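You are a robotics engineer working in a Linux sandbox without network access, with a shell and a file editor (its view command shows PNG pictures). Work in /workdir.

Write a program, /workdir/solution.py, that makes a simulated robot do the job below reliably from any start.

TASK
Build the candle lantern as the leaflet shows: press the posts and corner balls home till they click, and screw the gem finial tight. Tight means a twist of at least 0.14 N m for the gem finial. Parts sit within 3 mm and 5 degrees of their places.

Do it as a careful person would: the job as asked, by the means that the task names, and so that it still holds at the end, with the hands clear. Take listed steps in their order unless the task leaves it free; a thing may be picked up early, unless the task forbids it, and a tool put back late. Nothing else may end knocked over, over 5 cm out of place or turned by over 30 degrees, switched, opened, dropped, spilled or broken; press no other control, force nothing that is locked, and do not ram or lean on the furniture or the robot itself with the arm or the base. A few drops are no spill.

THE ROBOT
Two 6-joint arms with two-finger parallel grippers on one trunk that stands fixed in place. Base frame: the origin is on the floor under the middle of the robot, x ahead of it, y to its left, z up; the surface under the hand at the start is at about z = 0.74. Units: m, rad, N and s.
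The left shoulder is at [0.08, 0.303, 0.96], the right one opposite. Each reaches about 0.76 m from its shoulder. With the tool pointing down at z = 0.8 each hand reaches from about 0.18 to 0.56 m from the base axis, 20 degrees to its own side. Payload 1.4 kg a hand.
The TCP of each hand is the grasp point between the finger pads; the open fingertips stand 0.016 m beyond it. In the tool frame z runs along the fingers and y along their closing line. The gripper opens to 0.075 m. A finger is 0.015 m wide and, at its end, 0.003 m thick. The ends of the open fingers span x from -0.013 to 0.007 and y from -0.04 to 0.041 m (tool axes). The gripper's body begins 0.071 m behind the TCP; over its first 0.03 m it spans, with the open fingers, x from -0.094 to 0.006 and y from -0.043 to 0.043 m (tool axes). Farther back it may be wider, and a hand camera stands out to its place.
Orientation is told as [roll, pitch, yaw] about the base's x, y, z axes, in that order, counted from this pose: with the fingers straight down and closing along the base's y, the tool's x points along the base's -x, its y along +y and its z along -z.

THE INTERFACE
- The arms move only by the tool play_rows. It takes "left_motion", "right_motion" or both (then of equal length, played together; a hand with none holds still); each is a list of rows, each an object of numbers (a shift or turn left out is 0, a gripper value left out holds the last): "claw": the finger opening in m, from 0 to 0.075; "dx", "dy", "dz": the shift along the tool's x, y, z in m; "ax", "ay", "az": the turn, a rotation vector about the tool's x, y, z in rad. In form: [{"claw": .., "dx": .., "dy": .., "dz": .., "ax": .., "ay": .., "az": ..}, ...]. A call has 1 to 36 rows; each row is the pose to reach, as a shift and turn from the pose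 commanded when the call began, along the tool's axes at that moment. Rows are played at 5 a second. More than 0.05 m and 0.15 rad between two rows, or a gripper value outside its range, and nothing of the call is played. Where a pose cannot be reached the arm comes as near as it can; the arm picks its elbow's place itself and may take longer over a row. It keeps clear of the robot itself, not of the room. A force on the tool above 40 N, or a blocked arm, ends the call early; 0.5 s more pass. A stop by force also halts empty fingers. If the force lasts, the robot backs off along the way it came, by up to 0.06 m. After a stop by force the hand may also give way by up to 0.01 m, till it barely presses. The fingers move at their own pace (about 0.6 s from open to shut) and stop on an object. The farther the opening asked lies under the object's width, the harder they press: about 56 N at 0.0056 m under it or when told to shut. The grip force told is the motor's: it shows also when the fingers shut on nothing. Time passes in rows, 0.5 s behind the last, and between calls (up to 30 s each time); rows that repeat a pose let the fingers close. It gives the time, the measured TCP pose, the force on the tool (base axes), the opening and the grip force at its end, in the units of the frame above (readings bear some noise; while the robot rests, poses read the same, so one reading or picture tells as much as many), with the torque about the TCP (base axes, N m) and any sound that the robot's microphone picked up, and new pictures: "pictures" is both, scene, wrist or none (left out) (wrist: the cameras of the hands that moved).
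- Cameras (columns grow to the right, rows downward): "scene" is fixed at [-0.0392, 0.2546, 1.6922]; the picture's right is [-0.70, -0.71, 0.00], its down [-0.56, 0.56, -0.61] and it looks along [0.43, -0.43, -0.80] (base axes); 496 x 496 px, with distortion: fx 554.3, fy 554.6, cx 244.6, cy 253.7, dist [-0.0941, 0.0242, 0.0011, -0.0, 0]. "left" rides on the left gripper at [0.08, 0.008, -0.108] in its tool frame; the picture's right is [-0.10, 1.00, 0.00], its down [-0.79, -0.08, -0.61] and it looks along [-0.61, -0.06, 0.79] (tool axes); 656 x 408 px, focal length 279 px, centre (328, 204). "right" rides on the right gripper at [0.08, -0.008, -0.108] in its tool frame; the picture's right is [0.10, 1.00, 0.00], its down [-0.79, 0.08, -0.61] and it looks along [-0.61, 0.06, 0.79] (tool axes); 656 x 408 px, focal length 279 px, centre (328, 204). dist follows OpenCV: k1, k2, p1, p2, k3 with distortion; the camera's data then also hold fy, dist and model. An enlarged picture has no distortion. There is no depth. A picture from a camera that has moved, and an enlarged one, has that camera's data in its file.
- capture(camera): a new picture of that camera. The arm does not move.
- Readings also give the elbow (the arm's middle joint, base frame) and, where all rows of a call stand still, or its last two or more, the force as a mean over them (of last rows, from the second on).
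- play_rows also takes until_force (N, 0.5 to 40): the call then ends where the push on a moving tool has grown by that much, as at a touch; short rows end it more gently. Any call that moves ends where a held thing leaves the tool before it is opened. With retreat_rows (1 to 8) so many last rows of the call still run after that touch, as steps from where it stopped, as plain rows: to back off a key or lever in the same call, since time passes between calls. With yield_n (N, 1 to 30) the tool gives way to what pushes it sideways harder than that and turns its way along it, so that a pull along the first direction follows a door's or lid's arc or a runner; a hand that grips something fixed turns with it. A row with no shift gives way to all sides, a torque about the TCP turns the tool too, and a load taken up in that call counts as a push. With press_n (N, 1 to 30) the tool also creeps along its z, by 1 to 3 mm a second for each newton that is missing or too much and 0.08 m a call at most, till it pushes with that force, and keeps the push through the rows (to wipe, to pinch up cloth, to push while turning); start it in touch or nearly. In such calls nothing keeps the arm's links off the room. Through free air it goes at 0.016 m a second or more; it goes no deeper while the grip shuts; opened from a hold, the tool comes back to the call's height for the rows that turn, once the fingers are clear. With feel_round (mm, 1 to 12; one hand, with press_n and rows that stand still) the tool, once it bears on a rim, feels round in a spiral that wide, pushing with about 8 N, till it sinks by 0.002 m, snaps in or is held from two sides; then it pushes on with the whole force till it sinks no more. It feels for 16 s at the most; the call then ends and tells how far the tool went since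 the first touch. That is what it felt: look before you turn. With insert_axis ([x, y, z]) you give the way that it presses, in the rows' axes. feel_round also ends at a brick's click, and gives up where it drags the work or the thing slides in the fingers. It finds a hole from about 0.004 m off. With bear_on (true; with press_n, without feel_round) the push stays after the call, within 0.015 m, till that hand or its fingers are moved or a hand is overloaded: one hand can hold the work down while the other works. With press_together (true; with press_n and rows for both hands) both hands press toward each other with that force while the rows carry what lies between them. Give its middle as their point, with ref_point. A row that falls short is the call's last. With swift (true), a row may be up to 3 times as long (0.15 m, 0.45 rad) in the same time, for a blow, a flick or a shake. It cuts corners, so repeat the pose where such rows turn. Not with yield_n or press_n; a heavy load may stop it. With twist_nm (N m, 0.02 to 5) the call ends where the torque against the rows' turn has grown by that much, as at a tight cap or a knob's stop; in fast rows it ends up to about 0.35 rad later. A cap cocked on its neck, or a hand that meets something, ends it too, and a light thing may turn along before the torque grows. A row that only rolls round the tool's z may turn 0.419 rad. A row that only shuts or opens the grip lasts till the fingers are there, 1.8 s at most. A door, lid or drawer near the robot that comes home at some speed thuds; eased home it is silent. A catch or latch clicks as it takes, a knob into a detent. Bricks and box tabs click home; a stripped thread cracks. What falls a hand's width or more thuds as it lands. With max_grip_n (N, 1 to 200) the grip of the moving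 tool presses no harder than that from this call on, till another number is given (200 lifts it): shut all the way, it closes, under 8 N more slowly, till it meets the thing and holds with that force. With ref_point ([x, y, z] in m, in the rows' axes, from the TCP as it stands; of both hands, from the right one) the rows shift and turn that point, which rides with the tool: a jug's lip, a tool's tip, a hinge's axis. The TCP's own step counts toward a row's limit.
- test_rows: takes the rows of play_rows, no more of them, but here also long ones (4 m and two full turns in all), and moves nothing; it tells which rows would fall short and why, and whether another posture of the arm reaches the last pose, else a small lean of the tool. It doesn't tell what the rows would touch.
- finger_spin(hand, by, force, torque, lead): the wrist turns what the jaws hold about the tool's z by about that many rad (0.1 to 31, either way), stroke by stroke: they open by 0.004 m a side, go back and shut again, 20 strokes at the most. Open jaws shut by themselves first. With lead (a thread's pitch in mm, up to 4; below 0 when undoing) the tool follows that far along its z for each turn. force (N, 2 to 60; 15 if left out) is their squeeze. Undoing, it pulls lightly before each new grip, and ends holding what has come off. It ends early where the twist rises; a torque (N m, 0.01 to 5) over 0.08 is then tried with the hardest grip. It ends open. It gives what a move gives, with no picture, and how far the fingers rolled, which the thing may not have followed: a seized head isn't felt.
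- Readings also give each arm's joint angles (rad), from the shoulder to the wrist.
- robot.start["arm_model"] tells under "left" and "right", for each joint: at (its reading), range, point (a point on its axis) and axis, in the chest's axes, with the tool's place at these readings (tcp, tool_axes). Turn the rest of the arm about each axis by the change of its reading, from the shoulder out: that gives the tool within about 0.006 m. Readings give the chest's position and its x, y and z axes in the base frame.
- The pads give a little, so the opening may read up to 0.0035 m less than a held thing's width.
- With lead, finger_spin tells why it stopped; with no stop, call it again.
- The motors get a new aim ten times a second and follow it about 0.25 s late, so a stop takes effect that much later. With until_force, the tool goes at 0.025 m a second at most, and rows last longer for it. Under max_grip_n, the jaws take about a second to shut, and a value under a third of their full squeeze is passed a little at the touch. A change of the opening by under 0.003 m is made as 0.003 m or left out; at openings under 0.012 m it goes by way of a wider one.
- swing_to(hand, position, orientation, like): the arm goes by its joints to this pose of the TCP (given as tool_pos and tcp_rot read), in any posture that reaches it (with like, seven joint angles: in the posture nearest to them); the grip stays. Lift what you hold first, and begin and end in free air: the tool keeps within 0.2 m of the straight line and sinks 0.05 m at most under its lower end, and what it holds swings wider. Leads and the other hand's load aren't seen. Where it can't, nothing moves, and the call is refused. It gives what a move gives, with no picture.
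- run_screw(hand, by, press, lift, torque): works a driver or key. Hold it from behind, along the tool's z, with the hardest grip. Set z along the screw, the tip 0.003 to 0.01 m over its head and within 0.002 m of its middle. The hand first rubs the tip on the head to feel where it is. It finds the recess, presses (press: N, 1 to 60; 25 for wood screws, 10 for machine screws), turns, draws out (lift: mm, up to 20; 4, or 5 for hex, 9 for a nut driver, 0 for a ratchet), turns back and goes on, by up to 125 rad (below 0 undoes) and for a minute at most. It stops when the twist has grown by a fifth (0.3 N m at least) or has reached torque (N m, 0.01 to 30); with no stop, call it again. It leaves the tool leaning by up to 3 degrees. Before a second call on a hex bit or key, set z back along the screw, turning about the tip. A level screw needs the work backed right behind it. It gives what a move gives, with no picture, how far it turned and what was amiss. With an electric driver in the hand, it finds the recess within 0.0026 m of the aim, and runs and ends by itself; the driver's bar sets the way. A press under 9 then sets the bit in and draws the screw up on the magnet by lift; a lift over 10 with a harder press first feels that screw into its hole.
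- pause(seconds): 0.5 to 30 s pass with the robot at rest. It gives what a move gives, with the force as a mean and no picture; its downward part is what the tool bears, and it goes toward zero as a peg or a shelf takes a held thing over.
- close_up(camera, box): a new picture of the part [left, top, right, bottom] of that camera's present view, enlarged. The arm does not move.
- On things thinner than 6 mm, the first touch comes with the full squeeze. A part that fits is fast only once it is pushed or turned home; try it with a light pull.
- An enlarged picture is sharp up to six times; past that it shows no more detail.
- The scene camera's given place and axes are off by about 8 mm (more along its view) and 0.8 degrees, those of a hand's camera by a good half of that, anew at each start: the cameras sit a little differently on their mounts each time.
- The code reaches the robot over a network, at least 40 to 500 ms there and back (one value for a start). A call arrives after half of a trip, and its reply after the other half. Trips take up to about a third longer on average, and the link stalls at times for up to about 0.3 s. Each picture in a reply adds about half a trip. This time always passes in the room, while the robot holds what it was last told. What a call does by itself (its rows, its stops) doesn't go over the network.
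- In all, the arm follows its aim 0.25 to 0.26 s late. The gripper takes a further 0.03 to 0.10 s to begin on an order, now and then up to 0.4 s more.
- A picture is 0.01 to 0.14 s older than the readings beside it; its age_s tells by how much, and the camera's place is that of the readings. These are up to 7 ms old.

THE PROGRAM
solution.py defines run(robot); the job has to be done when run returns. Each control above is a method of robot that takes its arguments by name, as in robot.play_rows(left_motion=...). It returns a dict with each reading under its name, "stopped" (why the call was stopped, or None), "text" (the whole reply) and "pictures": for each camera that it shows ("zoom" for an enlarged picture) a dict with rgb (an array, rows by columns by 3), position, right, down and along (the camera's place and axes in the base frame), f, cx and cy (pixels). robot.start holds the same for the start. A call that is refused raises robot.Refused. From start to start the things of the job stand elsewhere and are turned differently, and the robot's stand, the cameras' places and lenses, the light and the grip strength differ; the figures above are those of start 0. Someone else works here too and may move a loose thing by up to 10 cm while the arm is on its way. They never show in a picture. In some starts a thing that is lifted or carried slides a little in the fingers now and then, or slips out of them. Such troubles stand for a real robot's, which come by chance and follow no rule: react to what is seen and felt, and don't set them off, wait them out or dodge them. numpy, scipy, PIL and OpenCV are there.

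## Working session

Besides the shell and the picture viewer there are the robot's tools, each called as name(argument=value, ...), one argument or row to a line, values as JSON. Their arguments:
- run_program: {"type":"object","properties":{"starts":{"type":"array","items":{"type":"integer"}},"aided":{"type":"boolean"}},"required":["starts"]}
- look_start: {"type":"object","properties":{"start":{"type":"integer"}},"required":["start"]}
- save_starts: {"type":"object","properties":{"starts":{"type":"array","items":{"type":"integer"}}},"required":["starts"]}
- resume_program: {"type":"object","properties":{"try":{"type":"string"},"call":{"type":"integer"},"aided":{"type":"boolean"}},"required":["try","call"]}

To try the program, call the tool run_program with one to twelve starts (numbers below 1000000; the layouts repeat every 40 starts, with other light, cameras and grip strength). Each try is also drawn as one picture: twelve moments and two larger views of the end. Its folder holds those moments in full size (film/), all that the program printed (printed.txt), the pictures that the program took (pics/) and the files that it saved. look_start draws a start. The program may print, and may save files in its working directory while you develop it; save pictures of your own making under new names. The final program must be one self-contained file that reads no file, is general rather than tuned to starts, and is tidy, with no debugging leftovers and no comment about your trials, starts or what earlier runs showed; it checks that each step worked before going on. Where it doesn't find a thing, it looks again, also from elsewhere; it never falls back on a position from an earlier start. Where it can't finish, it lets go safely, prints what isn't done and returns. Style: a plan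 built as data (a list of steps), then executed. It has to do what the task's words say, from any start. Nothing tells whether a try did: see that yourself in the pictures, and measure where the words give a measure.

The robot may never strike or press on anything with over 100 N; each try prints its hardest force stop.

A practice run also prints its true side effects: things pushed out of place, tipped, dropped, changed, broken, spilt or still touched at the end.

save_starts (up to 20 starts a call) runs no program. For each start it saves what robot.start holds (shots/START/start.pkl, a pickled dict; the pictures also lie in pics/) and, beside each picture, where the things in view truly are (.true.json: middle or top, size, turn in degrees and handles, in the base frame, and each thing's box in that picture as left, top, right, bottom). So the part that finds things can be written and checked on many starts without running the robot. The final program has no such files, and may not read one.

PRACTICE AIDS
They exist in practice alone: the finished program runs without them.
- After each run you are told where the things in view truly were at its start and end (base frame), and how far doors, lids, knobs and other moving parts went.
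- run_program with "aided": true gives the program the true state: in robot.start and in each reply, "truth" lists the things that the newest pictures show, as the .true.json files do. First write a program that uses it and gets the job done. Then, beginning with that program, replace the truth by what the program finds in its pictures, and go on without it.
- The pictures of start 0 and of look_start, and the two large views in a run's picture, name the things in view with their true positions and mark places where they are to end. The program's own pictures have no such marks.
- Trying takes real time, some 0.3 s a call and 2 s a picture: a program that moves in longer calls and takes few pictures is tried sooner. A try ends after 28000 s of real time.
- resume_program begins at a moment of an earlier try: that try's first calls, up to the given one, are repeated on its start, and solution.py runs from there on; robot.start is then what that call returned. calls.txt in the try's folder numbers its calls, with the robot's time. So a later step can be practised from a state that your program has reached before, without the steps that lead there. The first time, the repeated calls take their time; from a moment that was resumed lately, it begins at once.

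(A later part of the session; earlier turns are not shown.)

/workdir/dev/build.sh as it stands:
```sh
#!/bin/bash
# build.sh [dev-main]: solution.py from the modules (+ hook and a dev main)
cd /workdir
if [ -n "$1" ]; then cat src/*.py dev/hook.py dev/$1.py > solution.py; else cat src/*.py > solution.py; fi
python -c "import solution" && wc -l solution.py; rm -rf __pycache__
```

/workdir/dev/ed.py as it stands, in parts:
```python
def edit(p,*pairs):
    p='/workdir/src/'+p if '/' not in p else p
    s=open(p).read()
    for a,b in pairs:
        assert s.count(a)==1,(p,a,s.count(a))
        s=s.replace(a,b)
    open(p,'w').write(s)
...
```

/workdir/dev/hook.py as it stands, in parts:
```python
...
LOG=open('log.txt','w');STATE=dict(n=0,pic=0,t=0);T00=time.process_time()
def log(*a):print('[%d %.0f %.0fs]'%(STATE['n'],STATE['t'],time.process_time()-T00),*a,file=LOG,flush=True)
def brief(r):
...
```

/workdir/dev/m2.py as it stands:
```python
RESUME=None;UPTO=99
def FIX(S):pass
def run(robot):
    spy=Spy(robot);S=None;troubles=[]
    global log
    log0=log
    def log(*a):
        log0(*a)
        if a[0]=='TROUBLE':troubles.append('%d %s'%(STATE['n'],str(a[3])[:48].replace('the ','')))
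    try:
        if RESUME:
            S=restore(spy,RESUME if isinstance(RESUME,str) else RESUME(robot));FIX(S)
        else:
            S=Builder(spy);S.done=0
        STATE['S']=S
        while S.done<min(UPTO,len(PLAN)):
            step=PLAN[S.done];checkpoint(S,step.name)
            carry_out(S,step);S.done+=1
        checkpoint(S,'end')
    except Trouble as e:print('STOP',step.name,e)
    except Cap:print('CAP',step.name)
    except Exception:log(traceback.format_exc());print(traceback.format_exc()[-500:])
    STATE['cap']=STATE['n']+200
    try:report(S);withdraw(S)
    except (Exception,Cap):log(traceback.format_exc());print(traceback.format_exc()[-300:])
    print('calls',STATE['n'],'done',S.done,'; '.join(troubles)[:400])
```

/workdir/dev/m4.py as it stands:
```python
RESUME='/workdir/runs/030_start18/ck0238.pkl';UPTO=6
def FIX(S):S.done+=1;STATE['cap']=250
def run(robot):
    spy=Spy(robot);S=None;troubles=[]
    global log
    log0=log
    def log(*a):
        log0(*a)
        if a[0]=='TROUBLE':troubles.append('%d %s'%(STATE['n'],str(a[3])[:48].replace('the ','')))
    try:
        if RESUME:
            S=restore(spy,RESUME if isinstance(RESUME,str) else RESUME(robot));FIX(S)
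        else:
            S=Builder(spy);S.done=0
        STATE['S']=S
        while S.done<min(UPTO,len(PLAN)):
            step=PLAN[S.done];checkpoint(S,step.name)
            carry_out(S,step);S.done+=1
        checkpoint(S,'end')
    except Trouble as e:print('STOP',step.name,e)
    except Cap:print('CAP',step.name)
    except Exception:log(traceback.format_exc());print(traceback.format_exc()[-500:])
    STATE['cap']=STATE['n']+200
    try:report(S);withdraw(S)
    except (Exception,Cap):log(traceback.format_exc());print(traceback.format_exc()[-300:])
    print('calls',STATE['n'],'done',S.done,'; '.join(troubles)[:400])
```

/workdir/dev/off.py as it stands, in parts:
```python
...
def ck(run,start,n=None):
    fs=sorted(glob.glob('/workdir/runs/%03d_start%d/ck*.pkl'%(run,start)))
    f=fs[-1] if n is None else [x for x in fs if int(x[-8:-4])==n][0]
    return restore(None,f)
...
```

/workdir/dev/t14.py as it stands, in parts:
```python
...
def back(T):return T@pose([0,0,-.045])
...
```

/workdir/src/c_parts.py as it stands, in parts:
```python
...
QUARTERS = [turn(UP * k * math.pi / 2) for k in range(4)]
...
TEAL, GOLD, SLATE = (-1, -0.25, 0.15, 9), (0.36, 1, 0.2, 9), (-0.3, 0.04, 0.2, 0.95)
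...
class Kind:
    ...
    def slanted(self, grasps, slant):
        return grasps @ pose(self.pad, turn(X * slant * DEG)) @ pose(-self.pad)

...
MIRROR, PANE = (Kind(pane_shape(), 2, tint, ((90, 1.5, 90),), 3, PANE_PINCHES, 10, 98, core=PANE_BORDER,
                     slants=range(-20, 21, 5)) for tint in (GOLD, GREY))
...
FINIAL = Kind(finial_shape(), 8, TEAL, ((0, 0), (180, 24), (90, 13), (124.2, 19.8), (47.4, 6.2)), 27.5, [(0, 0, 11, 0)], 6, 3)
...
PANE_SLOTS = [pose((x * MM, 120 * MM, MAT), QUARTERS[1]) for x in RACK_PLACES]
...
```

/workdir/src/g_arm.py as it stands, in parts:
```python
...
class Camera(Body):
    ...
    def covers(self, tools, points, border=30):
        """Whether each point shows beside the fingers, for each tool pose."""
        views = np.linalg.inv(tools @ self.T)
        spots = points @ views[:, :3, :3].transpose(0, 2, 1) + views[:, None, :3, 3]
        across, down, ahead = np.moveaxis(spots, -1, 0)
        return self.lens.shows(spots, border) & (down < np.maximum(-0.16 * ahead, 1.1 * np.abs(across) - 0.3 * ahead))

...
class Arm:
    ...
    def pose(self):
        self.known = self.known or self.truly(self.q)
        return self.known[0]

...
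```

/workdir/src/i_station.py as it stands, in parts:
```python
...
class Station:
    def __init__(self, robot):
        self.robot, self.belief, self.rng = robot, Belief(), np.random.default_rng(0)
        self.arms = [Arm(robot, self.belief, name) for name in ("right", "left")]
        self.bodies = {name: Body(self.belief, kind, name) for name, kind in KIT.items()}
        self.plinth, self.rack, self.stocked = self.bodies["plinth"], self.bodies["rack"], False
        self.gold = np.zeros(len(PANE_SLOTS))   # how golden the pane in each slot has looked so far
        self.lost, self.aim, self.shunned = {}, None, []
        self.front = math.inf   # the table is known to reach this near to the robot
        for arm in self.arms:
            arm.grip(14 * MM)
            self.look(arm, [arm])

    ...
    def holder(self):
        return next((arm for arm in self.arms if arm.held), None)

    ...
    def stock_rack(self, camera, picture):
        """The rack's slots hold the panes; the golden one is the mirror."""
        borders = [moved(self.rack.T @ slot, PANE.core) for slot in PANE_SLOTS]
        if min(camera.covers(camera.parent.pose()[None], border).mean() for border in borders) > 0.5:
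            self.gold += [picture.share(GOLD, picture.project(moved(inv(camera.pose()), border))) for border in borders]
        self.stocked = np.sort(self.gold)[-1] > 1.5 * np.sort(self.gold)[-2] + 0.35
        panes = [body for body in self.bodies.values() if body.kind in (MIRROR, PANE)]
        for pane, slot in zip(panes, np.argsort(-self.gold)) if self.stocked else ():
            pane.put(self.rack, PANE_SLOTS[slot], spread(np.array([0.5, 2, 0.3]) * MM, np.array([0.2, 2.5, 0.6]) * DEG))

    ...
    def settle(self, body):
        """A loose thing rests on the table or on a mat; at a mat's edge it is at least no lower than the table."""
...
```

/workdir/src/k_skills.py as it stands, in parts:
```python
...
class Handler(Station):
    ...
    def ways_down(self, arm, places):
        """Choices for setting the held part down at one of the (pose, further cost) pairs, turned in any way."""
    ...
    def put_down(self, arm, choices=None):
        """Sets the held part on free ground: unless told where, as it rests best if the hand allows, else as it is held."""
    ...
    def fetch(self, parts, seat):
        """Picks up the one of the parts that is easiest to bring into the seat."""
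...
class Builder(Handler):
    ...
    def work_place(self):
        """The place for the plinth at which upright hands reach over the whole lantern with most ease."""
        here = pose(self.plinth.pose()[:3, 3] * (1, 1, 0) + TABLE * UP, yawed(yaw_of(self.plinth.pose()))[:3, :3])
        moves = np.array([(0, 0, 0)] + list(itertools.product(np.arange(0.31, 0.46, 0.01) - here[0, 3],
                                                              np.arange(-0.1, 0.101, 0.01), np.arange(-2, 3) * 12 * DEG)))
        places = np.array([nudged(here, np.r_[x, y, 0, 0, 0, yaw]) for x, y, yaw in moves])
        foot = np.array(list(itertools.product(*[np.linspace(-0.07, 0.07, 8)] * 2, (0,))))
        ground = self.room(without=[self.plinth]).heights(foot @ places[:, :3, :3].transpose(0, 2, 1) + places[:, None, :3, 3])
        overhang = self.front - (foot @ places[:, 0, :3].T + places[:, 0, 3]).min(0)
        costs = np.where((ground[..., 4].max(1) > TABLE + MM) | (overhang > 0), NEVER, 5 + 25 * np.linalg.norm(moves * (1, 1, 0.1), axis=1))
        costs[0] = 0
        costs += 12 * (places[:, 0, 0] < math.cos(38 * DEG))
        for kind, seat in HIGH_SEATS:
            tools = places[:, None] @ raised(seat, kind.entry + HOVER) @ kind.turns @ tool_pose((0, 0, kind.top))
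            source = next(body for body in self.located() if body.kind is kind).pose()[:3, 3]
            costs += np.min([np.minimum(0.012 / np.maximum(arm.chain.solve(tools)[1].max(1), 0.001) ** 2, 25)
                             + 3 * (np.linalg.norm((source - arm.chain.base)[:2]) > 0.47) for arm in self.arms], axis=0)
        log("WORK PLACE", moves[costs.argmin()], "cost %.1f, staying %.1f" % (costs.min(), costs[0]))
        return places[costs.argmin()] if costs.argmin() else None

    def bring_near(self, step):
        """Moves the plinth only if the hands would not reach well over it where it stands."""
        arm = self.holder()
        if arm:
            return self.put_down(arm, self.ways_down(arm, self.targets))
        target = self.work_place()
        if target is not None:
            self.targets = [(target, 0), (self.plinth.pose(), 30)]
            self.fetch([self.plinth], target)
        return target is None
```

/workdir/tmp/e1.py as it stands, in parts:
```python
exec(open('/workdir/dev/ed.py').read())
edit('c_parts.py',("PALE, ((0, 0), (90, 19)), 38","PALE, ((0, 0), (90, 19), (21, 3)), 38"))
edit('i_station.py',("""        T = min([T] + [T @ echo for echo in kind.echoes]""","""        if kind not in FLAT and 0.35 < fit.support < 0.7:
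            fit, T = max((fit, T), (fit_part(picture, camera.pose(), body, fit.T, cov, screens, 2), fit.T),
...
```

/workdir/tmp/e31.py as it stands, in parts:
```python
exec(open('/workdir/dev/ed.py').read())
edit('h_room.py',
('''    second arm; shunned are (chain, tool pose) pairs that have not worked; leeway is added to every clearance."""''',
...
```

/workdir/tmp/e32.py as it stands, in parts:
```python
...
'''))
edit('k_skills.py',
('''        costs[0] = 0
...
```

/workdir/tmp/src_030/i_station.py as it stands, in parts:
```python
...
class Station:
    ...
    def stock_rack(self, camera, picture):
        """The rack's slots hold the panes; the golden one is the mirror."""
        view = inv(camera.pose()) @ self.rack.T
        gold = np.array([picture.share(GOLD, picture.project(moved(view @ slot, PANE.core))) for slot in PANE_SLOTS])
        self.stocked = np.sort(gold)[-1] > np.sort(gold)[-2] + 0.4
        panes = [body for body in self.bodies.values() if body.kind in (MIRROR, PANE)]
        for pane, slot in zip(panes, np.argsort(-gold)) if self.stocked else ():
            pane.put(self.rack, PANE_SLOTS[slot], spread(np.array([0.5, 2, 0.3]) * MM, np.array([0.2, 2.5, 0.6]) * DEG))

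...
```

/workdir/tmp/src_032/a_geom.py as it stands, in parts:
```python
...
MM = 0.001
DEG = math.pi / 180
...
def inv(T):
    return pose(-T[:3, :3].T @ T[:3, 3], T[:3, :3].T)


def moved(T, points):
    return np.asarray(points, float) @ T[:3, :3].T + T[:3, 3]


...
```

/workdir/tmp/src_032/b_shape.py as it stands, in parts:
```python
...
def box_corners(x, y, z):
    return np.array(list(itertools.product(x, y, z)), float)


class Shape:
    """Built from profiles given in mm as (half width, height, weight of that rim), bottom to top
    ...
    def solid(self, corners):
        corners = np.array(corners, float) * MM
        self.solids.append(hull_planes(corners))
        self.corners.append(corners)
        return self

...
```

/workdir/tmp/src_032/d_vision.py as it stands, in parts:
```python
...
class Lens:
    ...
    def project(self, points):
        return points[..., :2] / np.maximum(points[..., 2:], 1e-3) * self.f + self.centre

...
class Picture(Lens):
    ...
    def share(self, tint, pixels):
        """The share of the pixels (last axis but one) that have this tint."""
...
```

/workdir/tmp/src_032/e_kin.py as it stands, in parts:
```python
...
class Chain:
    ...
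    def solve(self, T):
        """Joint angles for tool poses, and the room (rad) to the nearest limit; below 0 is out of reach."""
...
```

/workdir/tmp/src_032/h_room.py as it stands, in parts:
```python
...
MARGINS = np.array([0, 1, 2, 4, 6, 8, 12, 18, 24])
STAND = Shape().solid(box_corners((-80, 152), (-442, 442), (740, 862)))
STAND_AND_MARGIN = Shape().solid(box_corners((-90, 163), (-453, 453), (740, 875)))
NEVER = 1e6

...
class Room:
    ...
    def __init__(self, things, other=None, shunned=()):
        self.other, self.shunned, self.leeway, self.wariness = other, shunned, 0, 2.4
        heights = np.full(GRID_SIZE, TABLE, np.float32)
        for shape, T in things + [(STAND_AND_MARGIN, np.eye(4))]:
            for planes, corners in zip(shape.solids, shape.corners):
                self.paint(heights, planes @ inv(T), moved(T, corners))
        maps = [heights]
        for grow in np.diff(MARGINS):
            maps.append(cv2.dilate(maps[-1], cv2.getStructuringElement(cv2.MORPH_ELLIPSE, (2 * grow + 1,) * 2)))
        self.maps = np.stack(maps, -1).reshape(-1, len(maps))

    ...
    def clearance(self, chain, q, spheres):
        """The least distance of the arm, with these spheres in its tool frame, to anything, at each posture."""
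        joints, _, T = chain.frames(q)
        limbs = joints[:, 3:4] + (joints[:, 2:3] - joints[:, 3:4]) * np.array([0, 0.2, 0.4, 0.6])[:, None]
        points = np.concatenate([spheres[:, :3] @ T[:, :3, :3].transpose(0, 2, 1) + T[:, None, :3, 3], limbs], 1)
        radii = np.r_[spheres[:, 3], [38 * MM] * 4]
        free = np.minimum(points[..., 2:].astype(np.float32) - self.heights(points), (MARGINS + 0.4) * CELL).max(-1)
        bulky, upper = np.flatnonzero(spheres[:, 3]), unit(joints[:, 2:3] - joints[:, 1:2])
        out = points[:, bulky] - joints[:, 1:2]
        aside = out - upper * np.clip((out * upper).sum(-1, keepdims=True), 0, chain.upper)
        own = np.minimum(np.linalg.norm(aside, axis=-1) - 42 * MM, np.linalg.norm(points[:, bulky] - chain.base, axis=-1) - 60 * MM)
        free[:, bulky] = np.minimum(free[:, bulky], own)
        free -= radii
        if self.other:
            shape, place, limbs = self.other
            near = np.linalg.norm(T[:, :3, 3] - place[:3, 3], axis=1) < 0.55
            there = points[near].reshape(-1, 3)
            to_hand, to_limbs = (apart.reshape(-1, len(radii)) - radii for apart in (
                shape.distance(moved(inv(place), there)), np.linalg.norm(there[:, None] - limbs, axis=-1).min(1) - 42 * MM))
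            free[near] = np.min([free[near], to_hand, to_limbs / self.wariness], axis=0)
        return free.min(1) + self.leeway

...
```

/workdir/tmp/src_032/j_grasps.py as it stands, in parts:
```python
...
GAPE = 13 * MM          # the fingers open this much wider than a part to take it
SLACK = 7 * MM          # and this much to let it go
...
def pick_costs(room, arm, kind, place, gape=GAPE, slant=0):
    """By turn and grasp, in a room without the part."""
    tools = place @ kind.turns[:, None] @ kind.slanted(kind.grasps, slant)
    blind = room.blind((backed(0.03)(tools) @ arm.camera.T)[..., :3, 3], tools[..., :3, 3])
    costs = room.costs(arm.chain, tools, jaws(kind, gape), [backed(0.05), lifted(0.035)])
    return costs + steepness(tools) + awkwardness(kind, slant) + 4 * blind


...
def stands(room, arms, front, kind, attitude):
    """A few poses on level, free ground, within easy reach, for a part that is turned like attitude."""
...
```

View /workdir/tmp/a.png

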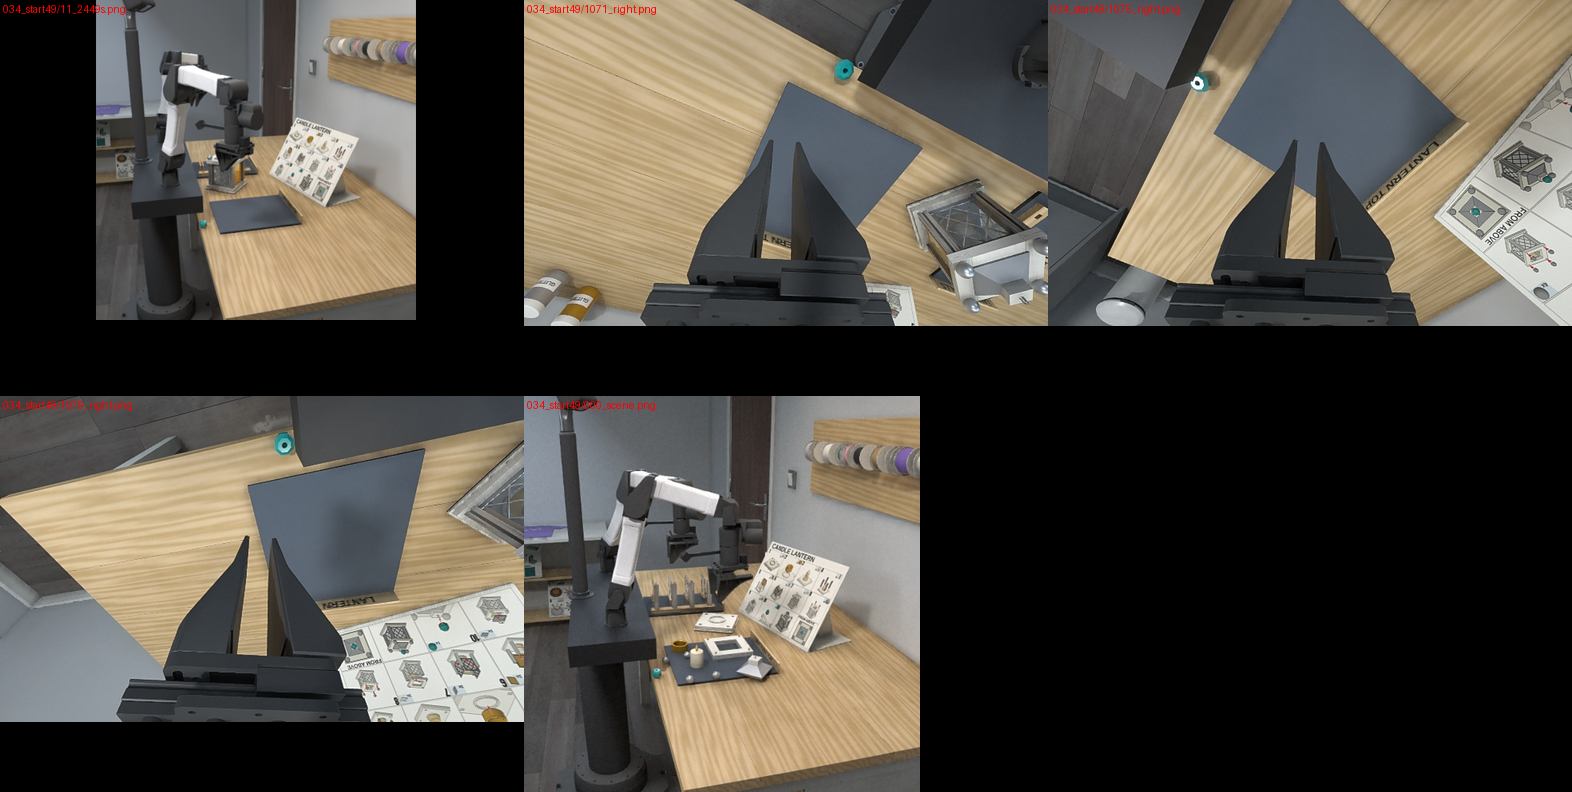

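```bash
cd /workdir; grep -h "FETCH finial" runs/026_start9/log.txt runs/034_start50/log.txt; grep -n "STAND" src/*.py; cat > tmp/e2.py <<'EOF'
exec(open('/workdir/dev/ed.py').read())
edit('h_room.py',("""STAND = Shape().solid(box_corners((-80, 152), (-442, 442), (740, 862)))
STAND_AND_MARGIN = Shape().solid(box_corners((-90, 163), (-453, 453), (740, 875)))
""","""STAND = Shape().solid(box_corners((-80, 152), (-442, 442), (806, 862)))     # the platform that bears the arms
UNDER_STAND = Shape().solid(box_corners((-80, 120), (-410, 410), (740, 862)))
"""),("things + [(STAND_AND_MARGIN, np.eye(4))]","things + [(UNDER_STAND, np.eye(4))]"),
("""        bulky, upper =""","""        low, high = STAND.corners[0][[0, -1]]
        near = points[..., 0] < high[0] + 0.08
        free[near] = np.minimum(free[near], np.linalg.norm(points[near] - points[near].clip(low, high), axis=1) - 11 * MM)
        bulky, upper ="""))
edit('i_station.py',("""        self.gold = np.zeros(len(PANE_SLOTS))   # how golden the pane in each slot has looked so far
""","""        self.gold = [[] for _ in PANE_SLOTS]    # how golden the pane in each slot has looked so far
"""),("""        borders = [moved(self.rack.T @ slot, PANE.core) for slot in PANE_SLOTS]
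        if min(camera.covers(camera.parent.pose()[None], border).mean() for border in borders) > 0.5:
            self.gold += [picture.share(GOLD, picture.project(moved(inv(camera.pose()), border))) for border in borders]
        self.stocked = np.sort(self.gold)[-1] > 1.5 * np.sort(self.gold)[-2] + 0.35
""","""        for slot, shares in zip(PANE_SLOTS, self.gold):
            border = moved(self.rack.T @ slot, PANE.core)
            border = border[camera.covers(camera.parent.pose()[None], border, 10)[0]]
            if len(border) > len(PANE.core) / 2:
                shares.append(picture.share(GOLD, picture.project(moved(inv(camera.pose()), border))))
        gold = np.array([np.mean(shares or [0]) * math.sqrt(min(map(len, self.gold))) for shares in self.gold])
        self.stocked = np.sort(gold)[-1] > 1.5 * np.sort(gold)[-2] + 0.35
"""),("np.argsort(-self.gold)","np.argsort(-gold)"))
edit('k_skills.py',("""        costs += 12 * (places[:, 0, 0] < math.cos(38 * DEG))
""","""        costs += 12 * (np.abs(places[:, 0, :2]).max(1) < math.cos(38 * DEG))
"""),('''        """Moves the plinth only if the hands would not reach well over it where it stands."""
        arm = self.holder()
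        if arm:
            return self.put_down(arm, self.ways_down(arm, self.targets))
        target = self.work_place()
        if target is not None:
            self.targets = [(target, 0), (self.plinth.pose(), 30)]
            self.fetch([self.plinth], target)
        return target is None''','''        """Moves the plinth only if the hands would not reach well over it where it stands. The side that then faces
        away from the robot is the lantern's back."""
        arm = self.holder()
        if arm:
            self.put_down(arm, self.ways_down(arm, self.targets))
        elif (target := self.work_place()) is not None:
            self.targets = [(target, 0), (self.plinth.pose(), 30)]
            self.fetch([self.plinth], target)
            return False
        self.plinth.T = max((self.plinth.T @ pose(R=R) for R in QUARTERS), key=lambda T: T[0, 0])
        return True'''))
EOF
python tmp/e2.py; cat > tmp/g2.py <<'EOF'
exec(open('/workdir/dev/off.py').read())
import resource
S=ck(34,49,1002);f=S.bodies['finial'];S.settle(f);print(f.pose()[:3,3],S.arms[0].chain.base,S.arms[0].chain.low,S.arms[0].chain.high)
room=S.room(without=[f]);arm=S.arms[0]
for leeway in (0,3*MM):
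  room.leeway=leeway
  for gape in (GAPE,SLACK):
    for slant in (0,10,-10):
        c=pick_costs(room,arm,FINIAL,f.pose(),gape,slant)
        k,g=np.unravel_index(c.argmin(),c.shape)
        T=f.pose()@FINIAL.turns[k]@FINIAL.slanted(FINIAL.grasps[g],slant)
        print(leeway,gape,slant,(c<NEVER).sum(),np.sort(c.ravel())[:4],T[:3,2],T[:3,0],arm.chain.solve(T))
print(resource.getrusage(resource.RUSAGE_SELF).ru_maxrss/1e3)
EOF
python tmp/g2.py
```

```text
[934 1463 231s] FETCH finial right cost 12.7 tilt 24 [-2.24  0.    1.05]
[988 1968 248s] FETCH finial right cost 11.6 tilt 0 [-1.41  1.41  1.  ] slant 0
src/h_room.py:10:STAND = Shape().solid(box_corners((-80, 152), (-442, 442), (740, 862)))
src/h_room.py:11:STAND_AND_MARGIN = Shape().solid(box_corners((-90, 163), (-453, 453), (740, 875)))
src/h_room.py:48:        for shape, T in things + [(STAND_AND_MARGIN, np.eye(4))]:
src/i_station.py:129:        screens.append((STAND, np.eye(4), 0))
[ 0.17 -0.44  0.76] [ 0.06 -0.3   0.96] [-2.5  -1.54  0.24 -1.54 -1.54 -2.06] [1.42 2.06 3.05 1.54 1.54 2.06]
0 0.013000000000000001 0 2 [      2.4        2.41 1000000.   1000000.  ] [-0.41  0.04 -0.91] [-0.91  0.08  0.41] (array([-0.6 ,  0.57,  2.28,  0.66,  0.2 , -0.47]), np.float64(0.7725457433201761))
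0 0.013000000000000001 10 0 [1000002.63 1000002.63 1000002.63 1000002.63] [ 0.11 -0.13 -0.98] [-0.77 -0.64  0.  ] (array([-0.63,  0.02,  2.9 ,  0.05,  0.04, -1.33]), np.float64(0.15032802612239582))
0 0.013000000000000001 -10 0 [1000002.63 1000002.63 1000002.63 1000002.63] [ 0.11 -0.13 -0.98] [ 0.77  0.64 -0.  ] (array([-1.19,  0.03,  2.89,  0.05, -0.05,  1.26]), np.float64(0.16337784952212253))
0 0.007 0 2 [      2.4        2.41 1000000.   1000000.  ] [-0.41  0.04 -0.91] [-0.91  0.08  0.41] (array([-0.6 ,  0.57,  2.28,  0.66,  0.2 , -0.47]), np.float64(0.7725457433201761))
0 0.007 10 0 [1000002.63 1000002.63 1000002.63 1000002.63] [ 0.11 -0.13 -0.98] [-0.77 -0.64  0.  ] (array([-0.63,  0.02,  2.9 ,  0.05,  0.04, -1.33]), np.float64(0.15032802612239582))
0 0.007 -10 0 [1000002.63 1000002.63 1000002.63 1000002.63] [ 0.11 -0.13 -0.98] [ 0.77  0.64 -0.  ] (array([-1.19,  0.03,  2.89,  0.05, -0.05,  1.26]), np.float64(0.16337784952212253))
0.003 0.013000000000000001 0 2 [      1.25       1.26 1000000.   1000000.  ] [-0.41  0.04 -0.91] [-0.91  0.08  0.41] (array([-0.6 ,  0.57,  2.28,  0.66,  0.2 , -0.47]), np.float64(0.7725457433201761))
0.003 0.013000000000000001 10 2 [      4.28       4.51 1000002.63 1000002.63] [-0.42 -0.14 -0.9 ] [-0.91  0.08  0.41] (array([-0.49,  0.54,  2.36,  0.56,  0.32, -0.39]), np.float64(0.6923496299067367))
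0.003 0.013000000000000001 -10 2 [      4.29       4.53 1000002.63 1000002.63] [-0.12  0.42 -0.9 ] [-0.58  0.7   0.41] (array([-1.  ,  0.65,  2.15,  0.78, -0.12, -0.12]), np.float64(0.7578099722009033))
0.003 0.007 0 2 [      1.25       1.26 1000000.   1000000.  ] [-0.41  0.04 -0.91] [-0.91  0.08  0.41] (array([-0.6 ,  0.57,  2.28,  0.66,  0.2 , -0.47]), np.float64(0.7725457433201761))
0.003 0.007 10 2 [      4.28       4.31 1000002.63 1000002.63] [-0.42 -0.14 -0.9 ] [-0.91  0.08  0.41] (array([-0.49,  0.54,  2.36,  0.56,  0.32, -0.39]), np.float64(0.6923496299067367))
0.003 0.007 -10 3 [      4.29       4.32       4.72 1000002.63] [-0.12  0.42 -0.9 ] [-0.58  0.7   0.41] (array([-1.  ,  0.65,  2.15,  0.78, -0.12, -0.12]), np.float64(0.7578099722009033))
117.364
```

```bash
cd /workdir; python - <<'EOF'
s=open('dev/hook.py').read()
s=s.replace("def log(*a):print(","""import resource
def log(*a):
    m=resource.getrusage(resource.RUSAGE_SELF).ru_maxrss/1e3
    if m>STATE.get('mem',0)+15:STATE['mem']=m;a=a+('MEM %.0f'%m,)
    print(""")
open('dev/hook.py','w').write(s)
EOF
sed -i 's/^RESUME=None;UPTO=99/RESUME=None;UPTO=99/' dev/m2.py; cat dev/m4.py | head -3; sed 's#^RESUME=None;UPTO=99#RESUME="/workdir/runs/034_start49/ck1002.pkl";UPTO=99#' dev/m2.py > dev/m4.py; dev/build.sh m4
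```

```text
RESUME='/workdir/runs/030_start18/ck0238.pkl';UPTO=6
def FIX(S):S.done+=1;STATE['cap']=250
def run(robot):
2612 solution.py
```

resume_program(
  try="034_start49",
  call=1002,
)

```text
start 49: the program ran to its end; ended at 2889 s after 253 calls; force stops 0; side effects: none; picture: runs/035_start49/film.png
truly, at the start (base frame, m): lantern plinth middle [0.423, -0.104, 0.753], turned -26.0 degrees; mirror pane middle [0.232, 0.182, 0.797], turned -93.0 degrees; lattice pane middle [0.299, 0.179, 0.797], turned -93.0 degrees; lattice pane middle [0.367, 0.176, 0.797], turned -93.0 degrees; lattice pane middle [0.435, 0.173, 0.797], turned -93.0 degrees; candle cup middle [0.253, -0.295, 0.76], turned -90.0 degrees; battery candle middle [0.283, -0.413, 0.781], turned 155.0 degrees; top frame middle [0.403, -0.325, 0.759], turned -90.0 degrees; lantern roof middle [0.437, -0.493, 0.774], turned 47.0 degrees; grooved post middle [0.228, 0.062, 0.808], turned -93.0 degrees; grooved post middle [0.296, 0.059, 0.808], turned -93.0 degrees; grooved post middle [0.364, 0.056, 0.808], turned -93.0 degrees; grooved post middle [0.432, 0.053, 0.808], turned -93.0 degrees; gem finial middle [0.159, -0.444, 0.752], turned -164.0 degrees; corner ball middle [0.243, -0.506, 0.758], turned 134.0 degrees; corner ball middle [0.196, -0.363, 0.752], turned -41.0 degrees
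truly, at the end (base frame, m): lantern plinth middle [0.312, -0.088, 0.753], turned -38.0 degrees; mirror pane middle [0.351, -0.119, 0.809], turned -128.0 degrees; lattice pane middle [0.342, -0.048, 0.809], turned -37.0 degrees; lattice pane middle [0.281, -0.127, 0.809], turned -38.0 degrees; lattice pane middle [0.273, -0.057, 0.809], turned -128.0 degrees; candle cup middle [0.311, -0.088, 0.772], turned -158.0 degrees; battery candle middle [0.311, -0.089, 0.797], turned 161.0 degrees; top frame middle [0.312, -0.088, 0.871], turned 51.0 degrees; lantern roof middle [0.312, -0.088, 0.895], turned -39.0 degrees; grooved post middle [0.321, -0.158, 0.808], turned -128.0 degrees; grooved post middle [0.382, -0.079, 0.808], turned -128.0 degrees; grooved post middle [0.303, -0.017, 0.808], turned -128.0 degrees; grooved post middle [0.242, -0.096, 0.808], turned -128.0 degrees; gem finial middle [0.312, -0.088, 0.924], turned 30.0 degrees; corner ball middle [0.387, -0.08, 0.885], turned -156.0 degrees; corner ball middle [0.304, -0.013, 0.885], turned -116.0 degrees
calls 1255 done 20
```

```bash
cd /workdir; cat > dev/final.py <<'EOF'
# final.py: solution.py from the modules, without the development lines
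import glob,re,ast,sys
text=''.join(open(f).read() for f in sorted(glob.glob('/workdir/src/*.py')))
text=''.join(l for l in text.splitlines(True) if not re.match(r'\s*log\(',l) and not l.rstrip().endswith('#dev'))
tree=ast.parse(text)
out=sys.argv[1] if len(sys.argv)>1 else '/workdir/solution.py'
open(out,'w').write(text)
names={n.id for n in ast.walk(tree) if isinstance(n,ast.Name) and isinstance(n.ctx,ast.Load)}|{n.attr for n in ast.walk(tree) if isinstance(n,ast.Attribute) and isinstance(n.ctx,ast.Load)}
assert 'log' not in names and 'U' not in names
for n in ast.walk(tree):
    if isinstance(n,(ast.FunctionDef,ast.ClassDef)) and n.name not in names and n.name not in('run','__init__'):print('unused def',n.name)
    if isinstance(n,ast.Attribute) and isinstance(n.ctx,ast.Store) and n.attr not in names:print('unused attr',n.attr,n.lineno)
    if isinstance(n,ast.FunctionDef):
        loads={m.id for m in ast.walk(n) if isinstance(m,ast.Name) and isinstance(m.ctx,ast.Load)}
        for v in {m.id for m in ast.walk(n) if isinstance(m,ast.Name) and isinstance(m.ctx,ast.Store)}|{a.arg for a in n.args.args}:
            if v not in loads and v not in('_','self'):print('unused local',n.name,v)
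for n in tree.body:
    if isinstance(n,ast.Assign):
        for m in ast.walk(n.targets[0]):
            if isinstance(m,ast.Name) and m.id not in names:print('unused global',m.id)
print(len(text.splitlines()),'lines; longest',max(map(len,text.splitlines())),'; over 130:',sum(len(l)>130 for l in text.splitlines()))
EOF
python dev/final.py tmp/final.py; dev/build.sh m2
```

```text
unused def attach
unused local calibrate step
unused local search attempt
unused local bring_near step
2487 lines; longest 144 ; over 130: 10
2612 solution.py
```

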